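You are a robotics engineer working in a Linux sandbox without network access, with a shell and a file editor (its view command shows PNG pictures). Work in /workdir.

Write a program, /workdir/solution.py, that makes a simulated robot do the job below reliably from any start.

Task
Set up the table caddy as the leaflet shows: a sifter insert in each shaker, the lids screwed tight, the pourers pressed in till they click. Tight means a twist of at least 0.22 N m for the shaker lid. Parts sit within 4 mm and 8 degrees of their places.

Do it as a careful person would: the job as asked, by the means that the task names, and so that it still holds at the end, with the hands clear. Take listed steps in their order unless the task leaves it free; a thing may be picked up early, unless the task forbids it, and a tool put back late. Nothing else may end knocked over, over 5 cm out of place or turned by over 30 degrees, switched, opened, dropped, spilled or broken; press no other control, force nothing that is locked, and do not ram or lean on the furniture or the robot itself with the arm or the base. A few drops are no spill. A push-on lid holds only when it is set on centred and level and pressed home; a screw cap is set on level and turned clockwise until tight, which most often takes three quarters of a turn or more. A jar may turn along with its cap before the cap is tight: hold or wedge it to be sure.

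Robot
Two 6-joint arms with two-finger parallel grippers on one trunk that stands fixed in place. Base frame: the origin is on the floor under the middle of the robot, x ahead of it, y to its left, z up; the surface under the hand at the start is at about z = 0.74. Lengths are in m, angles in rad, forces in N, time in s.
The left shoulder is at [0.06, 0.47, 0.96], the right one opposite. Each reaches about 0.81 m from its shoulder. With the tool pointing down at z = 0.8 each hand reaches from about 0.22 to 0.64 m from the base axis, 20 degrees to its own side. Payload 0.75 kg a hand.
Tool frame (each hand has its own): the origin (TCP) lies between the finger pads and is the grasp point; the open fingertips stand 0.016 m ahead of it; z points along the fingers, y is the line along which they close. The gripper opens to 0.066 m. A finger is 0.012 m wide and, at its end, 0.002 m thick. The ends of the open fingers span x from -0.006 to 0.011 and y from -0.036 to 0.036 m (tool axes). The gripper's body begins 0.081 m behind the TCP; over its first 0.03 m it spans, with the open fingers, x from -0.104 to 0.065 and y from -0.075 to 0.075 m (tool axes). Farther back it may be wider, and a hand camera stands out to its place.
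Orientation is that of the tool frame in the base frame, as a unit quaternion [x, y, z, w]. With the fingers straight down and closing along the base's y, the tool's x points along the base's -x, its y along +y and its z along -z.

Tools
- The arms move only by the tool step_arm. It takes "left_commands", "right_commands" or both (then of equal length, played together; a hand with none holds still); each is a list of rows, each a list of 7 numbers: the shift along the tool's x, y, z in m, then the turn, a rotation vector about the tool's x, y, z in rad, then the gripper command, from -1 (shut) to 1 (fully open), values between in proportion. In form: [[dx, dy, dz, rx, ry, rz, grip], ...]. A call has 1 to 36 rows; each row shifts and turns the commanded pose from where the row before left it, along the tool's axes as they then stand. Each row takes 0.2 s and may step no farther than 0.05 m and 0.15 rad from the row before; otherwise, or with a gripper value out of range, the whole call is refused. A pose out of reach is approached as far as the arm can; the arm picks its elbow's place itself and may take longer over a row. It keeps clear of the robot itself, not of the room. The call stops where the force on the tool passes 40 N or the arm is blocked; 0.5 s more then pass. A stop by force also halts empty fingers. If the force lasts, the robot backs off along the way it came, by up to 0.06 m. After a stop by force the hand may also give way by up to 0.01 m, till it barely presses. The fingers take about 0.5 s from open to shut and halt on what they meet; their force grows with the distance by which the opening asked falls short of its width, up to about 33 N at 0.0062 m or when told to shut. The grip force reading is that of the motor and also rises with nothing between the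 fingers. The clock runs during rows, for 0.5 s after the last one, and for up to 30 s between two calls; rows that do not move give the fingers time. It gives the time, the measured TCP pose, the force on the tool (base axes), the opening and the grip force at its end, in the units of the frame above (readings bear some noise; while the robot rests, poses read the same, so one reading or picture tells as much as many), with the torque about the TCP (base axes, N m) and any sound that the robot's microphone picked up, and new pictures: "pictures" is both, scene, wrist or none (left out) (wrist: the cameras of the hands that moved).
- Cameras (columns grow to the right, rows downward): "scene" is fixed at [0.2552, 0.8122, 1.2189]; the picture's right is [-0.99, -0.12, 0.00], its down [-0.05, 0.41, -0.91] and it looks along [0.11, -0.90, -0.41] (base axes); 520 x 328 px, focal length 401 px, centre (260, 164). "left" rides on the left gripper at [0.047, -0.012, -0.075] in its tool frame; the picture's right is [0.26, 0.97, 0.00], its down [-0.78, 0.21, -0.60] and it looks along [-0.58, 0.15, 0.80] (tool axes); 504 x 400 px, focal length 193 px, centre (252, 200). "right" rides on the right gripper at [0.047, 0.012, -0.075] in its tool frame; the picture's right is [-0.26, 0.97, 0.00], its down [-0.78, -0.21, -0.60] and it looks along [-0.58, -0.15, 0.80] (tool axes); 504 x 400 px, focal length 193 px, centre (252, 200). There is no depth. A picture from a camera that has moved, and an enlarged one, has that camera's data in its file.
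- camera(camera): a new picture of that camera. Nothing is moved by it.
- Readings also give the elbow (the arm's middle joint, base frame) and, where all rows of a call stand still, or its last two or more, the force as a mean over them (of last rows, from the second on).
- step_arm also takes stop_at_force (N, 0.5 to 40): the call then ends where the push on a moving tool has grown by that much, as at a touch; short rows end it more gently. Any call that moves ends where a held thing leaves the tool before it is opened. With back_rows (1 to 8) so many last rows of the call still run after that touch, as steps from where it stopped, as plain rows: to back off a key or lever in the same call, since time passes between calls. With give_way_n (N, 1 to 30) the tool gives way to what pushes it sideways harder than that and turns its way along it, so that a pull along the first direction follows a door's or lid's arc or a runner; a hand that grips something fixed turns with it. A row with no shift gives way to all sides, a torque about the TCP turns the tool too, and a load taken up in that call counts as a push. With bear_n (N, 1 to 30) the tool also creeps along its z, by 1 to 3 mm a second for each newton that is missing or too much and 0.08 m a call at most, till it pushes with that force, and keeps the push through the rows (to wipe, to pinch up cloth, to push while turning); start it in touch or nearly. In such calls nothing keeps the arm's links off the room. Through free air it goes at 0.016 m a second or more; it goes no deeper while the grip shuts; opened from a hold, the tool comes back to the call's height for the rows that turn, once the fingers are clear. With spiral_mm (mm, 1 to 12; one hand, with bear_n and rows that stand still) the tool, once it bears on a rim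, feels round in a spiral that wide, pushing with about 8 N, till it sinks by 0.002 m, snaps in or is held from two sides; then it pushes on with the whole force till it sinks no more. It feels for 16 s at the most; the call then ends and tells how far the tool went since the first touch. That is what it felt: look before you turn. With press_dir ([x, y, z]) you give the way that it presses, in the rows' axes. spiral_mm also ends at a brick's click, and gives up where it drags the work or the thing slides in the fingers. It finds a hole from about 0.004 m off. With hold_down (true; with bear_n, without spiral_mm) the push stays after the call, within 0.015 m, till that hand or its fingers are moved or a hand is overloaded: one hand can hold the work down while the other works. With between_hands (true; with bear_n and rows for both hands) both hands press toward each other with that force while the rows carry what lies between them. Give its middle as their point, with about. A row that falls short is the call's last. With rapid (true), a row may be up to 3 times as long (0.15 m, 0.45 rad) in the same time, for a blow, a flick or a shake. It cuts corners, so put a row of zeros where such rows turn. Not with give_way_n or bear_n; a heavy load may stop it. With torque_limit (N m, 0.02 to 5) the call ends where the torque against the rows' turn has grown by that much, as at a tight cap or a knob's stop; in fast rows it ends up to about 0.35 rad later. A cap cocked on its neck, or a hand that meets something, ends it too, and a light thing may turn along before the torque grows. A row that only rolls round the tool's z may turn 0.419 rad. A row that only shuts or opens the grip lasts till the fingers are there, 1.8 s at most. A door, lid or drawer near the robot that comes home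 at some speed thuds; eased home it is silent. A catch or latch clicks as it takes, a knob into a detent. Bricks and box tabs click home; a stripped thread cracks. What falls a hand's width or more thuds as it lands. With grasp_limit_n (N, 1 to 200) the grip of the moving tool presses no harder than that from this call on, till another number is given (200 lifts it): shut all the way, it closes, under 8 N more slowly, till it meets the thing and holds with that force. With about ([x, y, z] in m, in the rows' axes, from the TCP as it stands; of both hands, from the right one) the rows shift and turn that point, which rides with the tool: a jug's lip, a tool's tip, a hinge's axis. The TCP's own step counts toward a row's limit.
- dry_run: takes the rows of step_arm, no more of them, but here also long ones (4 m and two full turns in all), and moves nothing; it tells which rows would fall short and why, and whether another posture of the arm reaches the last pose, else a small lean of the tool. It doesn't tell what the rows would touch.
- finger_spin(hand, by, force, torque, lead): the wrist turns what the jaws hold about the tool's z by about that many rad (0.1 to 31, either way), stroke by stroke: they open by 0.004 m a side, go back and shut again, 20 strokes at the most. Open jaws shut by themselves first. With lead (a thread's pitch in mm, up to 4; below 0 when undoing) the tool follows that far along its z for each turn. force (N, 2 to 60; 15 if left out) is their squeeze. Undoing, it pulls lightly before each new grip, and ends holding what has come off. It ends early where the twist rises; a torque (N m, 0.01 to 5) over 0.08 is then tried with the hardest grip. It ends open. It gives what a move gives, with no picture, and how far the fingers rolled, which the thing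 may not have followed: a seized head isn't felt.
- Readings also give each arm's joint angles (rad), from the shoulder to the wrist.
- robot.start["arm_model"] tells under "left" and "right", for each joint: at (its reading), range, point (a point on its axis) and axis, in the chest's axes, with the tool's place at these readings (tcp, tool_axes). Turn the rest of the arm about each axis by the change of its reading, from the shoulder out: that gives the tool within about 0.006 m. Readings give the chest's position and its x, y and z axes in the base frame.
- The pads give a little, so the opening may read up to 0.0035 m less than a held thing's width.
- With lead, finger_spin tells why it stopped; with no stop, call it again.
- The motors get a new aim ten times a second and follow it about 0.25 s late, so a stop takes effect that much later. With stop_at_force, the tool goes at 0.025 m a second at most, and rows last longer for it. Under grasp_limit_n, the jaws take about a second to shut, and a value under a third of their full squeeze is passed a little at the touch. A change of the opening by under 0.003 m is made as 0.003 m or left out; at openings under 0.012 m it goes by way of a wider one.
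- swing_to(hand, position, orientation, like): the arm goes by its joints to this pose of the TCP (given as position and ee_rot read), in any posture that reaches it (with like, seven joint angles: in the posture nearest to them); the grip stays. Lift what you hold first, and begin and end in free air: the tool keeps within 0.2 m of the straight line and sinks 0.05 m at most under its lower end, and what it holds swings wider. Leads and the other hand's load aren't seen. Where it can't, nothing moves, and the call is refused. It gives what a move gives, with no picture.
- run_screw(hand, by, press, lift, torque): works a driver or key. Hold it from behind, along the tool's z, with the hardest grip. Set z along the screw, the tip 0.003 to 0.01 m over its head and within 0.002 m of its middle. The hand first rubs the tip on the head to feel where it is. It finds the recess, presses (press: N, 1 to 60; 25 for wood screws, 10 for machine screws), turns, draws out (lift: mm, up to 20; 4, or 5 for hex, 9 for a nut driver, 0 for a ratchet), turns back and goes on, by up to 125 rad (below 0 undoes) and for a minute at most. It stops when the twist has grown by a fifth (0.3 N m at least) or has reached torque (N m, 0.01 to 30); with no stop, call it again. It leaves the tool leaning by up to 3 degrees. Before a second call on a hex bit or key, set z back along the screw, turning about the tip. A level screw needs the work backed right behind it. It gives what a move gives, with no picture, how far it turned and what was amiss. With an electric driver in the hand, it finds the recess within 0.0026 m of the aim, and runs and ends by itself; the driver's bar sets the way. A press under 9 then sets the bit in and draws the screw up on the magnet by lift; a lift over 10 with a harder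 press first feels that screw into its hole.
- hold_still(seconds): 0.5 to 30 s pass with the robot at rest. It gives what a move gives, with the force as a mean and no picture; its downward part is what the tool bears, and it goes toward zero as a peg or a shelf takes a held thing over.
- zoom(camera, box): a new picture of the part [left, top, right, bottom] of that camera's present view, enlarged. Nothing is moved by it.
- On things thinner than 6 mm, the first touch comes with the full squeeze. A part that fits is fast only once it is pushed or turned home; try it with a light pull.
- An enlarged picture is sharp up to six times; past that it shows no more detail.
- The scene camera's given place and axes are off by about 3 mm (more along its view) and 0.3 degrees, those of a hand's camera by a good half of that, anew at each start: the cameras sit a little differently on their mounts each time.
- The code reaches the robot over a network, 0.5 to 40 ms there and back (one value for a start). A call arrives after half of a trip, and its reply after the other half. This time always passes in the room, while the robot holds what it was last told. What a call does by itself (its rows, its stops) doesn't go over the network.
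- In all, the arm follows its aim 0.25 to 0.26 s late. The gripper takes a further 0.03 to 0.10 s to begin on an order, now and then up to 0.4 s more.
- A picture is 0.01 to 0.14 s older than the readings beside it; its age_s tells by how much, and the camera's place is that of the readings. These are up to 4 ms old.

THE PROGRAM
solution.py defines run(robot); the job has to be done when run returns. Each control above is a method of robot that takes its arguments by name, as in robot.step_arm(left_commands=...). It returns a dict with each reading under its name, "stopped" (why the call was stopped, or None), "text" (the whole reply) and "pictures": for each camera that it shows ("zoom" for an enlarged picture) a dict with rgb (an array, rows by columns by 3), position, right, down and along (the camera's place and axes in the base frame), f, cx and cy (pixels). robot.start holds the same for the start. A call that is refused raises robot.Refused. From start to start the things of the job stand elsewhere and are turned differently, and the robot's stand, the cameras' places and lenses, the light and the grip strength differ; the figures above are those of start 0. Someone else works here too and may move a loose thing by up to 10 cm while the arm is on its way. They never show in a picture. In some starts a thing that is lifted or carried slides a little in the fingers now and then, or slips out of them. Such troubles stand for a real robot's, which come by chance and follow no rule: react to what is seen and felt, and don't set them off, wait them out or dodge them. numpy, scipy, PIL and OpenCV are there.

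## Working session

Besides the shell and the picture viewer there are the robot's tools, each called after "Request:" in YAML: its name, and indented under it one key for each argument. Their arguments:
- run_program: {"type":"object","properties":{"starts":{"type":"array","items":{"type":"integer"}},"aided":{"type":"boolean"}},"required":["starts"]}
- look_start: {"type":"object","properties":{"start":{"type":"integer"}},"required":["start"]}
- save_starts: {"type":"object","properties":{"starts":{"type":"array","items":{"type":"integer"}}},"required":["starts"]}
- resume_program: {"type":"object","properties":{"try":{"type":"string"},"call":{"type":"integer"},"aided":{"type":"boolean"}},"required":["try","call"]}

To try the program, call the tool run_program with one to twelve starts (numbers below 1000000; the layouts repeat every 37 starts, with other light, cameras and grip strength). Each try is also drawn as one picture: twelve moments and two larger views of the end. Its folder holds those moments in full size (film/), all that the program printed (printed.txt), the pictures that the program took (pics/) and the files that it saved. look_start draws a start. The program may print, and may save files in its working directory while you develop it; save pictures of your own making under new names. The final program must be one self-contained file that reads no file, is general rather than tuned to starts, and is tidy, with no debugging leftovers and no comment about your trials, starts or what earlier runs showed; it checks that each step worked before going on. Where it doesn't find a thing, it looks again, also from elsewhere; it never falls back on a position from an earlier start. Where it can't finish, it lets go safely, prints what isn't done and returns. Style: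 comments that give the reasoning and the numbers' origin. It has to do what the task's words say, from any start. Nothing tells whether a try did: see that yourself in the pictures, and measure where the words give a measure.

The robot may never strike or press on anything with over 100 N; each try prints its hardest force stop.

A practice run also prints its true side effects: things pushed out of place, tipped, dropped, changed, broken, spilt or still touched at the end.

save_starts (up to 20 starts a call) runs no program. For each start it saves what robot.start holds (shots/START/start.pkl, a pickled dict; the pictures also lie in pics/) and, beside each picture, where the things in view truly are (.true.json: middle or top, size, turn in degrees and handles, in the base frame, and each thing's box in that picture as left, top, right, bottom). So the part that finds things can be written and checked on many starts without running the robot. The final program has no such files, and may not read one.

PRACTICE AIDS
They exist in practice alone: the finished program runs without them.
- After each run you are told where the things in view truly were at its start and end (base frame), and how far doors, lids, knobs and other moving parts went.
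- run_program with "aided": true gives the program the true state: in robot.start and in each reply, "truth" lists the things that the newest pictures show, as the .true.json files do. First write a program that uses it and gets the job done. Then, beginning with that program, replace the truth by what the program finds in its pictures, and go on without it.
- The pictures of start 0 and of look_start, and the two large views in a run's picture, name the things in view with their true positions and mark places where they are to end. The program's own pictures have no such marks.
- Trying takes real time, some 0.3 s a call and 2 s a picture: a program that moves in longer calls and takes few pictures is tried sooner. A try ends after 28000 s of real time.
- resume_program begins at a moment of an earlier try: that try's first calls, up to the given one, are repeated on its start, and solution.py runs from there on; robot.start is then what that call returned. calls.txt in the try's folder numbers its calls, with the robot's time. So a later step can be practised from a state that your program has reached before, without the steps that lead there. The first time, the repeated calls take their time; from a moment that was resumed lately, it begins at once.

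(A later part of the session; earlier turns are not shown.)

Request:
run_program:
  starts: [0]
  aided: true

```text
start 0: the program ran to its end; ended at 0 s after 8 calls; force stops 0; side effects: none; picture: runs/003_start0/film.png
truly, at the start (base frame, m): wooden caddy block middle [0.475, -0.07, 0.768], turned -90.0 degrees; chilli flakes shaker middle [0.545, 0.257, 0.793], turned -90.0 degrees; sifter insert middle [0.465, 0.257, 0.76], turned -90.0 degrees; oregano shaker middle [0.545, 0.121, 0.793], turned -90.0 degrees; sifter insert middle [0.481, 0.107, 0.76], turned 2.0 degrees; hard cheese shaker middle [0.369, 0.124, 0.793], turned -110.0 degrees; sifter insert middle [0.309, 0.238, 0.76], turned 98.0 degrees; salt shaker middle [0.469, 0.314, 0.793], turned 168.0 degrees; sifter insert middle [0.604, 0.26, 0.76], turned 99.0 degrees; olive oil cruet middle [0.603, -0.369, 0.815], turned 180.0 degrees; chilli oil cruet middle [0.56, -0.596, 0.762], turned -91.0 degrees; vinegar cruet middle [0.553, -0.289, 0.815], turned 76.0 degrees; toothpick pot middle [0.508, -0.273, 0.787], turned -31.0 degrees; table card middle [0.453, -0.4, 0.808], turned -90.0 degrees; shaker lid middle [0.296, 0.118, 0.764], turned -103.0 degrees; shaker lid middle [0.276, -0.026, 0.76], turned 131.0 degrees
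truly, at the end (base frame, m): wooden caddy block middle [0.475, -0.07, 0.768], turned -90.0 degrees; chilli flakes shaker middle [0.545, 0.257, 0.793], turned -90.0 degrees; sifter insert middle [0.465, 0.257, 0.76], turned -90.0 degrees; oregano shaker middle [0.545, 0.121, 0.793], turned -90.0 degrees; sifter insert middle [0.481, 0.107, 0.76], turned 2.0 degrees; hard cheese shaker middle [0.369, 0.124, 0.793], turned -110.0 degrees; sifter insert middle [0.309, 0.238, 0.76], turned 98.0 degrees; salt shaker middle [0.469, 0.314, 0.793], turned 168.0 degrees; sifter insert middle [0.604, 0.26, 0.76], turned 99.0 degrees; olive oil cruet middle [0.603, -0.369, 0.815], turned 180.0 degrees; chilli oil cruet middle [0.56, -0.596, 0.762], turned -91.0 degrees; vinegar cruet middle [0.553, -0.289, 0.815], turned 76.0 degrees; toothpick pot middle [0.508, -0.273, 0.787], turned -31.0 degrees; table card middle [0.453, -0.4, 0.808], turned -90.0 degrees; shaker lid middle [0.296, 0.118, 0.764], turned -103.0 degrees; shaker lid middle [0.276, -0.026, 0.76], turned 131.0 degrees
['Refused', 'start']
2.05 times; it has an f, cx and cy of its own
{'position': array([0.2552, 0.8122, 1.2189]), 'right': array([-0.9928, -0.1195,  0.    ]), 'down': array([-0.0494,  0.4106, -0.9105]), 'along': array([ 0.1088, -0.904 , -0.4135]), 'f': 822.1, 'cx': 533.0, 'cy': 213.2, 'age_s': 0.122, 'rgb': (328, 520, 3)}
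```

```bash
cd /workdir; ls runs/003_start0 runs/003_start0/*; cat runs/003_start0/calls.txt; python3 -c "
from PIL import Image
import glob
fs=sorted(glob.glob('runs/003_start0/pics/*zoom*.png'))
print(fs)
W=Image.new('RGB',(520*3,400*3))
for i,f in enumerate(fs): W.paste(Image.open(f),(520*(i%3),400*(i//3)))
W.save('m.png')
"
```

```text
runs/003_start0/calls.txt
runs/003_start0/film.png
runs/003_start0/printed.txt
runs/003_start0/solution.py

runs/003_start0:
calls.txt
film
film.png
pics
printed.txt
solution.py

runs/003_start0/film:
00_0s.png
01_0s.png
02_0s.png
03_0s.png
04_0s.png
05_0s.png
06_0s.png
07_0s.png
08_0s.png
09_0s.png
10_0s.png
11_0s.png

runs/003_start0/pics:
000_left.json
000_left.png
000_right.json
000_right.png
000_scene.json
000_scene.png
001_zoom.json
001_zoom.png
002_zoom.json
002_zoom.png
003_zoom.json
003_zoom.png
004_zoom.json
004_zoom.png
005_zoom.json
005_zoom.png
006_zoom.json
006_zoom.png
007_zoom.json
007_zoom.png
008_zoom.json
008_zoom.png
1 0.0 s zoom
2 0.1 s zoom
3 0.1 s zoom
4 0.2 s zoom
5 0.2 s zoom
6 0.3 s zoom
7 0.3 s zoom
8 0.4 s zoom
['runs/003_start0/pics/001_zoom.png', 'runs/003_start0/pics/002_zoom.png', 'runs/003_start0/pics/003_zoom.png', 'runs/003_start0/pics/004_zoom.png', 'runs/003_start0/pics/005_zoom.png', 'runs/003_start0/pics/006_zoom.png', 'runs/003_start0/pics/007_zoom.png', 'runs/003_start0/pics/008_zoom.png']
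```

View /workdir/m.png

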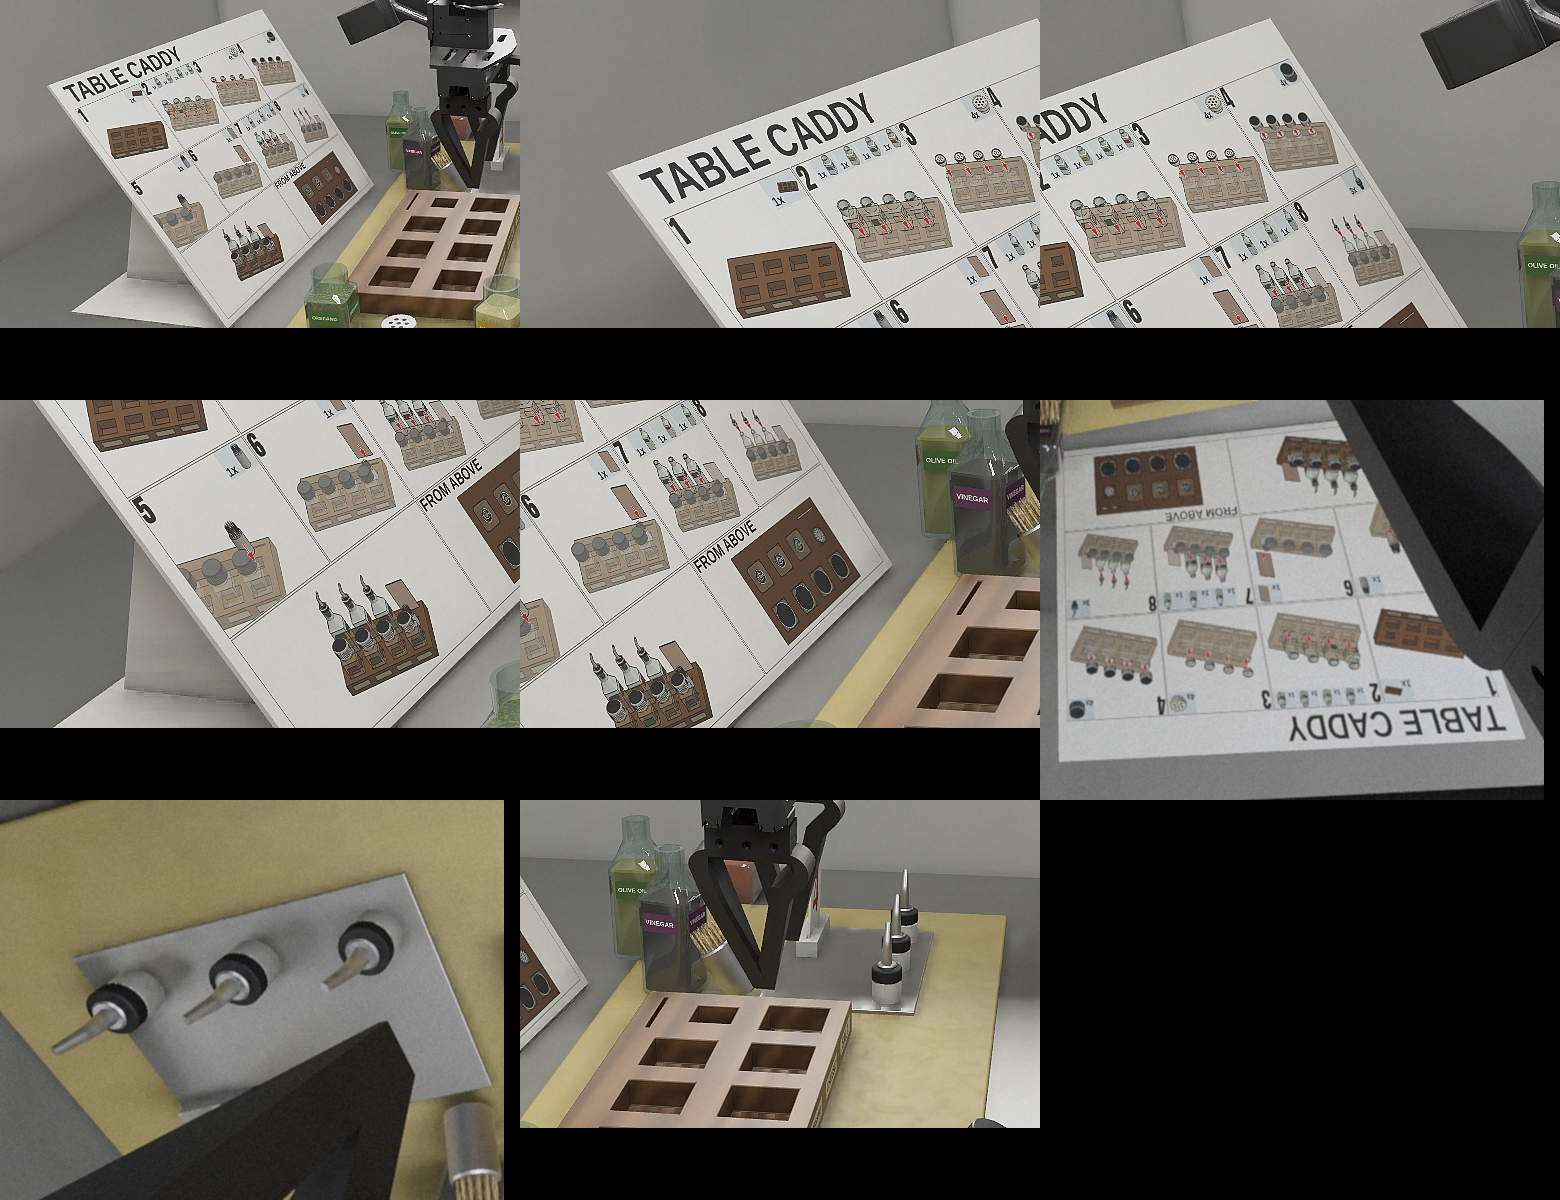

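View /workdir/runs/003_start0/film.png

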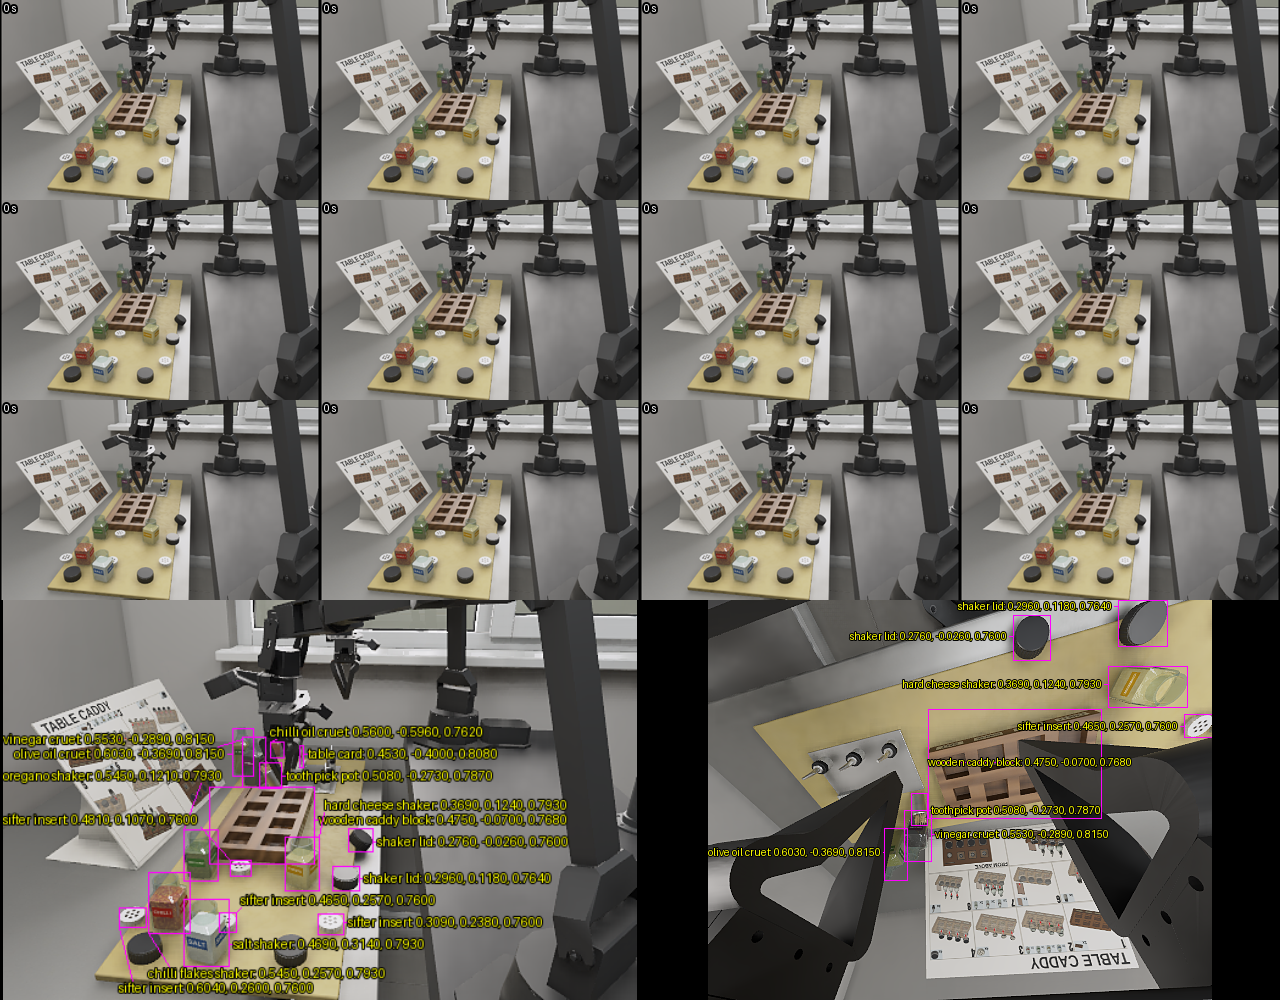

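```bash
cd /workdir; cat > solution.py <<'E'
import numpy as np, os, time
from scipy.spatial.transform import Rotation as Rot
def pose(r,h): return np.array(r[h+'_position']),Rot.from_quat(r[h+'_ee_rot']).as_matrix()
def show(r): print(r['text'].replace('\n',' | '))
def run(robot):
    print(os.getcwd(),os.listdir('.'))
    t=time.time()
    z=[0,0,0,0,0,0,1]
    r=robot.step_arm(left_commands=[z]*2); show(r); print(r.keys(), r['pictures'].keys())
    r=robot.step_arm(left_commands=[z]*2); show(r)
    r=robot.step_arm(left_commands=[[0,0,-0.02,0,0,0,1]]*3); show(r)
    r=robot.step_arm(left_commands=[z]*2); show(r)
    for i in range(5):
        r=robot.step_arm(left_commands=[[0.001,0,0,0,0,0,1]]); print(r['left_position'],r['left_ee_rot'],r['time'])
    for i in range(5):
        r=robot.step_arm(left_commands=[[-0.001,0,0,0,0,0,1]]); print(r['left_position'],r['left_ee_rot'],r['time'])
    for i in range(5):
        r=robot.step_arm(left_commands=[[0,0.001,0,0,0,0,1]]); print(r['left_position'],r['left_ee_rot'],r['time'])
    for i in range(5):
        r=robot.step_arm(left_commands=[[0,0,0.001,0,0,0,1]]); print(r['left_position'],r['left_ee_rot'],r['time'])
    print(time.time()-t)
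    r=robot.dry_run(left_commands=[[-0.2,-0.3,0,0,0,0,1]]); print(r)
    R=Rot.from_euler('y',180-50,degrees=True)
    r=robot.swing_to(hand='right',position=[0.55,-0.07,0.95],orientation=list(Rot.from_euler('y',180-25,degrees=True).as_quat())); show(r)
    r=robot.camera(camera='right'); print(r.keys())
    robot.zoom(camera='right',box=[150,100,350,260])
    robot.zoom(camera='right',box=[150,200,350,360])
    robot.camera(camera='scene')
    print(time.time()-t)
E
```

```text
(no output)
```

Request:
run_program:
  starts: [0]
  aided: true

```text
start 0: the program ran to its end; ended at 21 s after 30 calls; force stops 0; side effects: none; picture: runs/004_start0/film.png
truly, at the start (base frame, m): wooden caddy block middle [0.475, -0.07, 0.768], turned -90.0 degrees; chilli flakes shaker middle [0.545, 0.257, 0.793], turned -90.0 degrees; sifter insert middle [0.465, 0.257, 0.76], turned -90.0 degrees; oregano shaker middle [0.545, 0.121, 0.793], turned -90.0 degrees; sifter insert middle [0.481, 0.107, 0.76], turned 2.0 degrees; hard cheese shaker middle [0.369, 0.124, 0.793], turned -110.0 degrees; sifter insert middle [0.309, 0.238, 0.76], turned 98.0 degrees; salt shaker middle [0.469, 0.314, 0.793], turned 168.0 degrees; sifter insert middle [0.604, 0.26, 0.76], turned 99.0 degrees; olive oil cruet middle [0.603, -0.369, 0.815], turned 180.0 degrees; chilli oil cruet middle [0.56, -0.596, 0.762], turned -91.0 degrees; vinegar cruet middle [0.553, -0.289, 0.815], turned 76.0 degrees; toothpick pot middle [0.508, -0.273, 0.787], turned -31.0 degrees; table card middle [0.453, -0.4, 0.808], turned -90.0 degrees; shaker lid middle [0.296, 0.118, 0.764], turned -103.0 degrees; shaker lid middle [0.276, -0.026, 0.76], turned 131.0 degrees
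truly, at the end (base frame, m): wooden caddy block middle [0.475, -0.07, 0.768], turned -90.0 degrees; chilli flakes shaker middle [0.545, 0.257, 0.793], turned -90.0 degrees; sifter insert middle [0.465, 0.257, 0.76], turned -90.0 degrees; oregano shaker middle [0.545, 0.121, 0.793], turned -90.0 degrees; sifter insert middle [0.481, 0.107, 0.76], turned 2.0 degrees; hard cheese shaker middle [0.369, 0.124, 0.793], turned -110.0 degrees; sifter insert middle [0.309, 0.238, 0.76], turned 98.0 degrees; salt shaker middle [0.469, 0.314, 0.793], turned 168.0 degrees; sifter insert middle [0.604, 0.26, 0.76], turned 99.0 degrees; olive oil cruet middle [0.603, -0.369, 0.815], turned 180.0 degrees; chilli oil cruet middle [0.56, -0.596, 0.762], turned -91.0 degrees; vinegar cruet middle [0.553, -0.289, 0.815], turned 76.0 degrees; toothpick pot middle [0.508, -0.273, 0.787], turned -31.0 degrees; table card middle [0.453, -0.4, 0.808], turned -90.0 degrees; shaker lid middle [0.296, 0.118, 0.764], turned -103.0 degrees; shaker lid middle [0.276, -0.026, 0.76], turned 131.0 degrees
 'tilt': 0, 'foot_top_z': [0.754, 0.767]}, {'name': 'hard cheese shaker', 'centre': [0.369, 0.124, 0.793], 'size': [0.045, 0.045, 0.078], 'yaw': -110.0, 'tilt': 0, 'foot_top_z': [0.754, 0.832]}, {'name': 'sifter insert', 'centre': [0.309, 0.238, 0.76], 'size': [0.036, 0.036, 0.013], 'yaw': 98.0, 'tilt': 0, 'foot_top_z': [0.754, 0.767]}, {'name': 'salt shaker', 'centre': [0.469, 0.314, 0.793], 'size': [0.045, 0.045, 0.078], 'yaw': 168.0, 'tilt': 0, 'foot_top_z': [0.754, 0.832]}, {'name': 'sifter insert', 'centre': [0.604, 0.26, 0.76], 'size': [0.036, 0.036, 0.013], 'yaw': 99.0, 'tilt': 0, 'foot_top_z': [0.754, 0.767]}, {'name': 'olive oil cruet', 'centre': [0.603, -0.369, 0.815], 'size': [0.045, 0.045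, 0.122], 'yaw': 180.0, 'tilt': 0, 'foot_top_z': [0.754, 0.876]}, {'name': 'chilli oil cruet', 'centre': [0.56, -0.596, 0.762], 'size': [0.045, 0.045, 0.122], 'yaw': -91.0, 'tilt': 90, 'foot_top_z': [0.74, 0.785]}, {'name': 'vinegar cruet', 'centre': [0.553, -0.289, 0.815], 'size': [0.045, 0.045, 0.122], 'yaw': 76.0, 'tilt': 0, 'foot_top_z': [0.754, 0.876]}, {'name': 'toothpick pot', 'centre': [0.508, -0.273, 0.787], 'size': [0.03, 0.03, 0.062], 'yaw': -31.0, 'tilt': 31, 'foot_top_z': [0.75, 0.825]}, {'name': 'table card', 'centre': [0.453, -0.4, 0.808], 'size': [0.056, 0.002, 0.1], 'yaw': -90.0, 'tilt': 2, 'foot_top_z': [0.758, 0.858]}, {'name': 'shaker lid', 'centre': [0.296, 0.118, 0.764], 'size': [0.046, 0.046, 0.02], 'yaw': -103.0, 'tilt': 0, 'foot_top_z': [0.754, 0.774]}, {'name': 'shaker lid', 'centre': [0.276, -0.026, 0.76], 'size': [0.046, 0.046, 0.02], 'yaw': 131.0, 'tilt': 31, 'foot_top_z': [0.735, 0.786]}], 'pictures': {}}
time: 20.6 | left_position: [0.3881, 0.1604, 1.0239] | left_ee_rot: [0.001, 1.0, 0.009, -0.009] | left_ft_force: [6.3, -5.6, 2.2] | left_torque: [0.12, 0.04, 0.02] | left_finger_gap: 0.0659 | left_finger_force: 0.0 | left_joint angles: [0.756, 0.34, 0.0, 1.229, 0.0, 1.599, 0.752] | left_elbow: [0.1742, 0.3631, 1.2231] | right_position: [0.5464, -0.0719, 0.9391] | right_ee_rot: [-0.001, 0.979, -0.006, 0.205] | right_ft_force: [-14.4, -14.1, -2.6] | right_torque: [-0.09, 0.29, -0.11] | right_finger_gap: 0.0659 | right_finger_force: 0.1 | right_joint angles: [0.778, 0.892, 0.0, 0.613, -0.302, 1.353, 0.799] | right_elbow: [0.2531, -0.2801, 1.1021] | chest position: [-0.0001, -0.0001, 0.9602] | chest axes: [[1.0, 0.0, 0.0], [0.0, 1.0, 0.0], [0.0, 0.0, 1.0]]
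dict_keys(['stopped', 'text', 'taken', 'truth', 'pictures'])
18.52499032020569
```

```bash
cd /workdir; sed -e "s/'truth': .*//" runs/004_start0/printed.txt | cut -c1-900; ls runs/004_start0/pics; cat > mont.py <<'E'
import sys,glob
from PIL import Image,ImageDraw
a=sys.argv[1:]
cols=3;sc=1.0
while a[0].startswith('-'):
    if a[0]=='-c': cols=int(a[1])
    if a[0]=='-s': sc=float(a[1])
    a=a[2:]
ims=[Image.open(f).convert('RGB') for f in a]
ims=[m.resize((int(m.width*sc),int(m.height*sc)),Image.LANCZOS) for m in ims]
w=max(m.width for m in ims);h=max(m.height for m in ims)
W=Image.new('RGB',(w*min(cols,len(ims)),h*((len(ims)+cols-1)//cols)))
d=ImageDraw.Draw(W)
for i,m in enumerate(ims):
    W.paste(m,(w*(i%cols),h*(i//cols))); d.text((w*(i%cols)+2,h*(i//cols)+2),a[i].split('/')[-1][:-4],fill=(255,0,255))
W.save('/workdir/m.png')
E
python3 mont.py -c 2 $(ls runs/004_start0/pics/*.png | tail -4)
```

```text
/workdir/runs/004_start0 ['.link', 'solution.py', 'printed.txt', 'pics']
time: 0.9 | left_position: [0.3865, 0.157, 0.9719] | left_ee_rot: [0.002, 1.0, 0.005, -0.004] | left_ft_force: [2.8, -2.4, 0.7] | left_mean force: [3.85, -3.58, 1.83] | left_torque: [0.0, 0.11, 0.01] | left_finger_gap: 0.0659 | left_finger_force: 0.1 | left_joint angles: [0.764, 0.351, 0.0, 1.386, -0.002, 1.419, 0.761] | left_elbow: [0.1751, 0.36, 1.221] | right_position: [0.3224, -0.1436, 1.0315] | right_ee_rot: [-0.003, 1.0, -0.003, -0.004] | right_ft_force: [3.9, 5.9, 2.8] | right_mean force: [3.41, 4.13, 2.59] | right_torque: [-0.12, 0.12, -0.04] | right_finger_gap: 0.0659 | right_finger_force: 0.0 | right_joint angles: [0.892, 0.211, 0.0, 1.393, 0.002, 1.548, 0.887] | right_elbow: [0.1361, -0.3761, 1.241] | left joints allow a turn about the tool's z of: [3.665, -2.269] | chest position: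 [-0.0001, -0.0001, 0.9602] | chest axes: [[1.0, 0.0, 0.0], [0.0, 1.0, 0.0], [0.0, 0.0, 1.0]]
dict_keys(['stopped', 'text', 'time', 'left_position', 'left_ee_rot', 'left_ft_force', 'left_mean force', 'left_torque', 'left_finger_gap', 'left_finger_force', 'left_joint angles', 'left_elbow', 'right_position', 'right_ee_rot', 'right_ft_force', 'right_mean force', 'right_torque', 'right_finger_gap', 'right_finger_force', 'right_joint angles', 'right_elbow', "left joints allow a turn about the tool's z of", 'chest position', 'chest axes', 'truth', 'pictures']) dict_keys([])
time: 1.9 | left_position: [0.3864, 0.157, 0.9719] | left_ee_rot: [0.002, 1.0, 0.005, -0.004] | left_ft_force: [2.8, -2.5, 0.6] | left_mean force: [2.72, -2.31, 0.75] | left_torque: [-0.01, 0.08, 0.0] | left_finger_gap: 0.0659 | left_finger_force: 0.1 | left_joint angles: [0.764, 0.351, 0.0, 1.386, -0.002, 1.419, 0.761] | left_elbow: [0.1751, 0.36, 1.221] | right_position: [0.3224, -0.1436, 1.0315] | right_ee_rot: [-0.003, 1.0, -0.003, -0.004] | right_ft_force: [3.2, 5.2, 2.3] | right_mean force: [3.7, 4.48, 2.29] | right_torque: [-0.07, 0.08, 0.0] | right_finger_gap: 0.0659 | right_finger_force: 0.2 | right_joint angles: [0.892, 0.211, 0.0, 1.393, 0.002, 1.548, 0.887] | right_elbow: [0.1361, -0.3761, 1.241] | left joints allow a turn about the tool's z of: [3.665, -2.269] | chest position: [-0.0001, -0.0001, 0.9602] | chest axes: [[1.0, 0.0, 0.0], [0.0, 1.0, 0.0], [0.0, 0.0, 1.0]]
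time: 3.0 | left_position: [0.387, 0.1565, 1.0229] | left_ee_rot: [0.002, 1.0, 0.011, -0.011] | left_ft_force: [1.5, -1.4, -5.1] | left_torque: [-0.23, -0.14, -0.03] | left_finger_gap: 0.0659 | left_finger_force: 0.0 | left_joint angles: [0.764, 0.353, 0.0, 1.213, -0.002, 1.609, 0.761] | left_elbow: [0.1751, 0.36, 1.221] | right_position: [0.3224, -0.1437, 1.0314] | right_ee_rot: [-0.003, 1.0, -0.003, -0.004] | right_ft_force: [3.7, 5.1, 1.9] | right_torque: [-0.13, 0.06, -0.01] | right_finger_gap: 0.0659 | right_finger_force: 0.0 | right_joint angles: [0.892, 0.211, 0.0, 1.393, 0.002, 1.548, 0.887] | right_elbow: [0.1361, -0.3761, 1.241] | left joints allow a turn about the tool's z of: [3.665, -2.269] | chest position: [-0.0001, -0.0001, 0.9602] | chest axes: [[1.0, 0.0, 0.0], [0.0, 1.0, 0.0], [0.0, 0.0, 1.0]]
time: 4.0 | left_position: [0.387, 0.1563, 1.0239] | left_ee_rot: [0.002, 1.0, 0.011, -0.01] | left_ft_force: [1.6, -0.9, -4.8] | left_mean force: [0.84, -0.41, -5.42] | left_torque: [-0.26, -0.11, 0.02] | left_finger_gap: 0.0659 | left_finger_force: 0.0 | left_joint angles: [0.764, 0.353, 0.0, 1.21, -0.002, 1.611, 0.761] | left_elbow: [0.1751, 0.36, 1.221] | right_position: [0.3223, -0.1437, 1.0314] | right_ee_rot: [-0.003, 1.0, -0.003, -0.004] | right_ft_force: [2.7, 3.5, 2.1] | right_mean force: [3.4, 4.17, 1.79] | right_torque: [-0.06, 0.06, -0.02] | right_finger_gap: 0.0659 | right_finger_force: 0.1 | right_joint angles: [0.892, 0.211, 0.0, 1.393, 0.002, 1.548, 0.887] | right_elbow: [0.1361, -0.3761, 1.241] | left joints allow a turn about the tool's z of: [3.665, -2.269] | chest position: [-0.0001, -0.0001, 0.9602] | chest axes: [[1.0, 0.0, 0.0], [0.0, 1.0, 0.0], [0.0, 0.0, 1.0]]
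[0.387, 0.1562, 1.0241] [0.002, 1.0, 0.011, -0.01] 4.7
[0.3872, 0.1563, 1.0244] [0.002, 1.0, 0.01, -0.009] 5.5
[0.3861, 0.1558, 1.0257] [0.002, 1.0, 0.01, -0.009] 6.3
[0.3844, 0.1557, 1.0261] [0.002, 1.0, 0.01, -0.009] 7.0
[0.3837, 0.1552, 1.0258] [0.002, 1.0, 0.011, -0.009] 7.8
[0.3836, 0.1552, 1.0259] [0.002, 1.0, 0.01, -0.009] 8.5
[0.3833, 0.1554, 1.0263] [0.002, 1.0, 0.01, -0.009] 9.3
[0.384, 0.1557, 1.0265] [0.001, 1.0, 0.01, -0.009] 10.1
[0.3847, 0.1555, 1.0279] [0.002, 1.0, 0.009, -0.009] 10.8
[0.3853, 0.1562, 1.0287] [0.001, 1.0, 0.009, -0.008] 11.6
[0.3854, 0.1562, 1.0289] [0.001, 1.0, 0.009, -0.008] 12.3
[0.3866, 0.1572, 1.0289] [0.001, 1.0, 0.009, -0.008] 13.1
[0.387, 0.1576, 1.029] [0.001, 1.0, 0.008, -0.008] 13.8
[0.3878, 0.1586, 1.0291] [0.001, 1.0, 0.008, -0.008] 14.5
[0.388, 0.1594, 1.0285] [0.001, 1.0, 0.009, -0.009] 15.3
[0.3878, 0.16, 1.0266] [0.001, 1.0, 0.01, -0.01] 16.0
[0.3876, 0.1603, 1.0252] [0.001, 1.0, 0.01, -0.01] 16.7
[0.3876, 0.1603, 1.0252] [0.001, 1.0, 0.01, -0.01] 17.5
[0.388, 0.1601, 1.0245] [0.001, 1.0, 0.009, -0.01] 18.2
[0.388, 0.1601, 1.0239] [0.002, 1.0, 0.009, -0.009] 19.0
14.726268768310547
{'stopped': None, 'text': 'left hand would fall short: row 1 (row 1: the arm is stretched; short by 0.268 m and 0.0 rad; no clear posture reaches the last pose from here)', 'left hand would fall short': 'row 1 (row 1: the arm is stretched; short by 0.268 m and 0.0 rad; no clear posture reaches the last pose from here)', 
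time: 20.6 | left_position: [0.3881, 0.1604, 1.0239] | left_ee_rot: [0.001, 1.0, 0.009, -0.009] | left_ft_force: [6.3, -5.6, 2.2] | left_torque: [0.12, 0.04, 0.02] | left_finger_gap: 0.0659 | left_finger_force: 0.0 | left_joint angles: [0.756, 0.34, 0.0, 1.229, 0.0, 1.599, 0.752] | left_elbow: [0.1742, 0.3631, 1.2231] | right_position: [0.5464, -0.0719, 0.9391] | right_ee_rot: [-0.001, 0.979, -0.006, 0.205] | right_ft_force: [-14.4, -14.1, -2.6] | right_torque: [-0.09, 0.29, -0.11] | right_finger_gap: 0.0659 | right_finger_force: 0.1 | right_joint angles: [0.778, 0.892, 0.0, 0.613, -0.302, 1.353, 0.799] | right_elbow: [0.2531, -0.2801, 1.1021] | chest position: [-0.0001, -0.0001, 0.9602] | chest axes: [[1.0, 0.0, 0.0], [0.0, 1.0, 0.0], [0.0, 0.0, 1.0]]
dict_keys(['stopped', 'text', 'taken', 'truth', 'pictures'])
18.52499032020569
000_left.json
000_left.png
000_right.json
000_right.png
000_scene.json
000_scene.png
030_right.json
030_right.png
031_zoom.json
031_zoom.png
032_zoom.json
032_zoom.png
033_scene.json
033_scene.png
```

View /workdir/m.png

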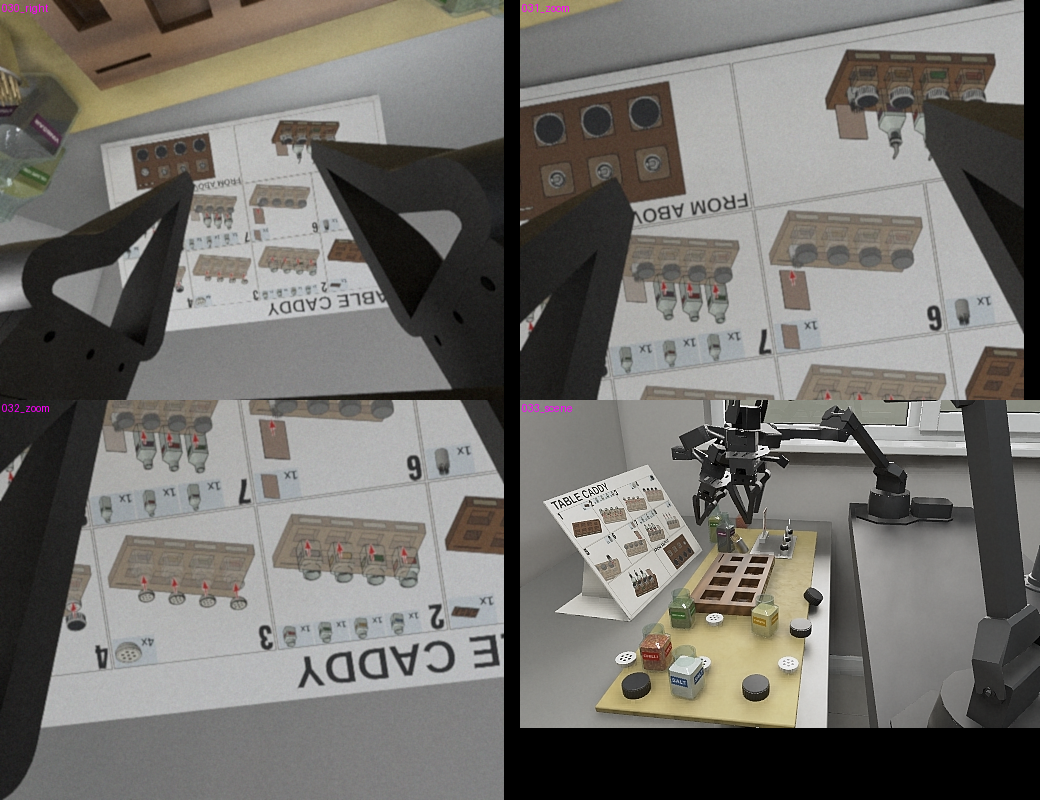

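```bash
mkdir -p /workdir/dev; cd /workdir/dev; cat > kin.py <<'E'
import numpy as np
from scipy.spatial.transform import Rotation as Rot
UP=np.array([0,0,1.])
def Rx(a): c,s=np.cos(a),np.sin(a); return np.array([[1,0,0],[0,c,-s],[0,s,c]])
def Ry(a): c,s=np.cos(a),np.sin(a); return np.array([[c,0,s],[0,1,0],[-s,0,c]])
def Rz(a): c,s=np.cos(a),np.sin(a); return np.array([[c,-s,0],[s,c,0],[0,0,1]])
def rv(R): return Rot.from_matrix(R).as_rotvec()
def ex(v): return Rot.from_rotvec(v).as_matrix()
def wrap(a): return (a+np.pi)%(2*np.pi)-np.pi
C=np.array([[0,0,1.],[0,1,0],[-1,0,0]])
DOWN=np.diag([-1.,1,-1])
L1,L2,L3,BEND=0.3059,0.3,0.1997,np.arctan2(0.06,0.3)
SG={'left':-1,'right':1}
def shoulder(h): return np.array([0.06,-0.47*SG[h],0.9602])
def fk(h,q):
    Z=Rz(q[0]); e=np.pi/2-BEND-q[1]; F=Z@Ry(q[1]+q[2]-np.pi/2)
    el=shoulder(h)+Z@[L1*np.cos(e),0,L1*np.sin(e)]; w=el+F[:,0]*L2
    R=F@Rx(q[3])@Ry(q[4])@Rx(q[5])@C
    return w+R[:,2]*L3,R
def ik(h,p,R,near=None):
    w=p-R[:,2]*L3-shoulder(h); d=np.linalg.norm(w)
    if d>L1+L2-1e-3: return None
    q0=np.arctan2(w[1],w[0]); b=np.arccos((d*d-L1*L1-L2*L2)/(2*L1*L2))
    e=np.arctan2(w[2],np.hypot(*w[:2]))+np.arctan2(L2*np.sin(b),L1+L2*np.cos(b))
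    q1=np.pi/2-BEND-e; q2=b+BEND
    M=(Rz(q0)@Ry(q1+q2-np.pi/2)).T@R@C.T
    q4=np.arccos(np.clip(M[0,0],-1,1)); q3=np.arctan2(M[1,0],-M[2,0]); q5=np.arctan2(M[0,1],M[0,2])
    return np.array([q0,q1,q2,q3,q4,q5])
def joints(r,h):
    a=r[h+'_joint angles']; s=SG[h]; return np.array([s*a[0],a[1],a[3],s*a[4],a[5],s*a[6]])
def pose(r,h): return np.array(r[h+'_position']),Rot.from_quat(r[h+'_ee_rot']).as_matrix()
def ori(yaw,lean=0,az=None):
    "tool down, turned by yaw about up; then its tip leans by lean towards azimuth az"
    az=yaw if az is None else az
    return ex(np.array([np.sin(az),-np.cos(az),0])*lean)@Rz(yaw)@DOWN
class Arm:
    def __init__(s,robot,h):
        s.robot=robot;s.h=h;s.r=robot.start;s.p,s.R=pose(s.r,h);s.grip=1.
    def rows(s,ps):
        out=[]
        for p,R in ps:
            out.append(list(map(float,[*(s.R.T@(p-s.p)),*rv(s.R.T@R),s.grip])));s.p,s.R=p,R
        return out
    def send(s,rows,**k):
        for i in range(0,len(rows),36):
            s.r=s.robot.step_arm(**{s.h+'_commands':rows[i:i+36]},**k)
            if s.r['stopped']: print('STOP',s.r['stopped']);break
        return s.r
    def line(s,p,R=None,v=0.045,w=0.14,**k):
        p=np.array(p,float);R=s.R if R is None else R
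        a=rv(s.R.T@R);n=int(max(1,np.ceil(max(np.linalg.norm(p-s.p)/v,np.linalg.norm(a)/w))))
        p0,R0=s.p,s.R
        return s.send(s.rows([(p0+(p-p0)*i/n,R0@ex(a*i/n)) for i in range(1,n+1)]),**k)
    def jmove(s,p,R,**k):
        qa=ik(s.h,s.p,s.R);qb=ik(s.h,np.array(p,float),R)
        if qb is None: print('no ik',p);return None
        for n in range(1,200):
            ps=[(s.p,s.R)]+[fk(s.h,qa+(qb-qa)*i/n) for i in range(1,n+1)]
            if all(np.linalg.norm(a[0]-b[0])<0.049 and np.linalg.norm(rv(a[1].T@b[1]))<0.148 for a,b in zip(ps,ps[1:])):break
        return s.send(s.rows(ps[1:]),**k)
E
python3 -c "
from kin import *
import pickle
for i in (0,5,9):
  r=pickle.load(open(f'../shots/{i}/start.pkl','rb'))
  for h in SG:
    q=joints(r,h);p,R=fk(h,q);p2,R2=pose(r,h);print(p-p2,rv(R.T@R2),ik(h,p2,R2)-q, r['chest position'])
"
cat > ../solution.py <<'E'
import sys,time,pickle
sys.path.insert(0,'/workdir/dev')
from kin import *
def run(robot):
    t=time.time()
    log=[]
    A={h:Arm(robot,h) for h in SG}
    A['left'].jmove([0.3,0.42,1.05],ori(0))
    for h in ('right','left'):
        a=A[h];s=SG[h];rng=np.random.default_rng(1)
        n=0
        while n<22:
            yaw=rng.uniform(-2.4,2.4);lean=rng.uniform(0,0.7);az=s*0.75+rng.normal()*0.5
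            R=ori(yaw+s*0.75,lean,az)
            d=R@np.array([-0.35,0,0.93]); 
            if d[2]>-0.6: continue
            c=np.array([0.475,-0.05,0.78])+[rng.normal()*0.03,rng.normal()*0.04,0]-d*rng.uniform(0.2,0.3)
            p=c-R@[0.047,0,-0.075]
            q=ik(h,p,R)
            if q is None or p[2]<0.92 or q[2]<0.5 or abs(q[5])>2.8 or abs(q[3])>1.2 or q[4]>2.0 or q[4]<0.3: continue
            n+=1
            t1=time.time();t0=a.r['time']
            r=a.jmove(p,R);t2=time.time()
            pic=robot.camera(camera=h)['pictures'][h]
            print(h,n,'sim %.1f wall %.1f pic %.1f'%(r['time']-t0,t2-t1,time.time()-t2),np.round(pose(r,h)[0]-p,4),np.round(joints(r,h)-q,3))
            log.append((h,p,R,{k:v for k,v in r.items() if k!='pictures'},pic))
        a.jmove([0.3,-0.42*s,1.05],ori(0))
    pickle.dump(log,open('log.pkl','wb'))
    print(t,time.time())
E
```

```text
[ 0.00053715 -0.00014909  0.00012712] [-0.00136464 -0.00114467  0.0009863 ] [-0.00136044 -0.00155427  0.00282256  0.00177649 -0.00115432 -0.00063947] [-0.0001, -0.0001, 0.9602]
[0.00041034 0.00043161 0.00069607] [ 0.00240471 -0.00073557 -0.00103366] [ 0.00110623 -0.00102873  0.00377628 -0.0020762  -0.00134911  0.00010819] [-0.0001, -0.0001, 0.9602]
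[0.00060345 0.00040817 0.00017992] [ 0.00116801 -0.00076948 -0.00122324] [-0.00149263 -0.00106398  0.00229258 -0.00010481 -0.00262214 -0.00270714] [0.0001, 0.0001, 0.96]
[ 3.18593673e-04  1.37827144e-04 -7.01504042e-05] [ 0.00150568 -0.00048311  0.00200898] [ 0.00083112 -0.0010718   0.00111545 -0.00156481  0.00010533  0.00285063] [0.0001, 0.0001, 0.96]
[ 3.17306055e-05 -5.71084462e-04 -1.72262233e-04] [-0.00057039 -0.00154431 -0.00101252] [-0.00016474 -0.00216949  0.00266661  0.00163258 -0.00076006 -0.00099709] [0.0001, -0.0001, 0.96]
[ 0.00015449  0.00033218 -0.00011768] [-0.00176842 -0.0011414   0.00072065] [-0.00041579 -0.00261987  0.00284308  0.00028095 -0.00230948  0.00034648] [0.0001, -0.0001, 0.96]
```

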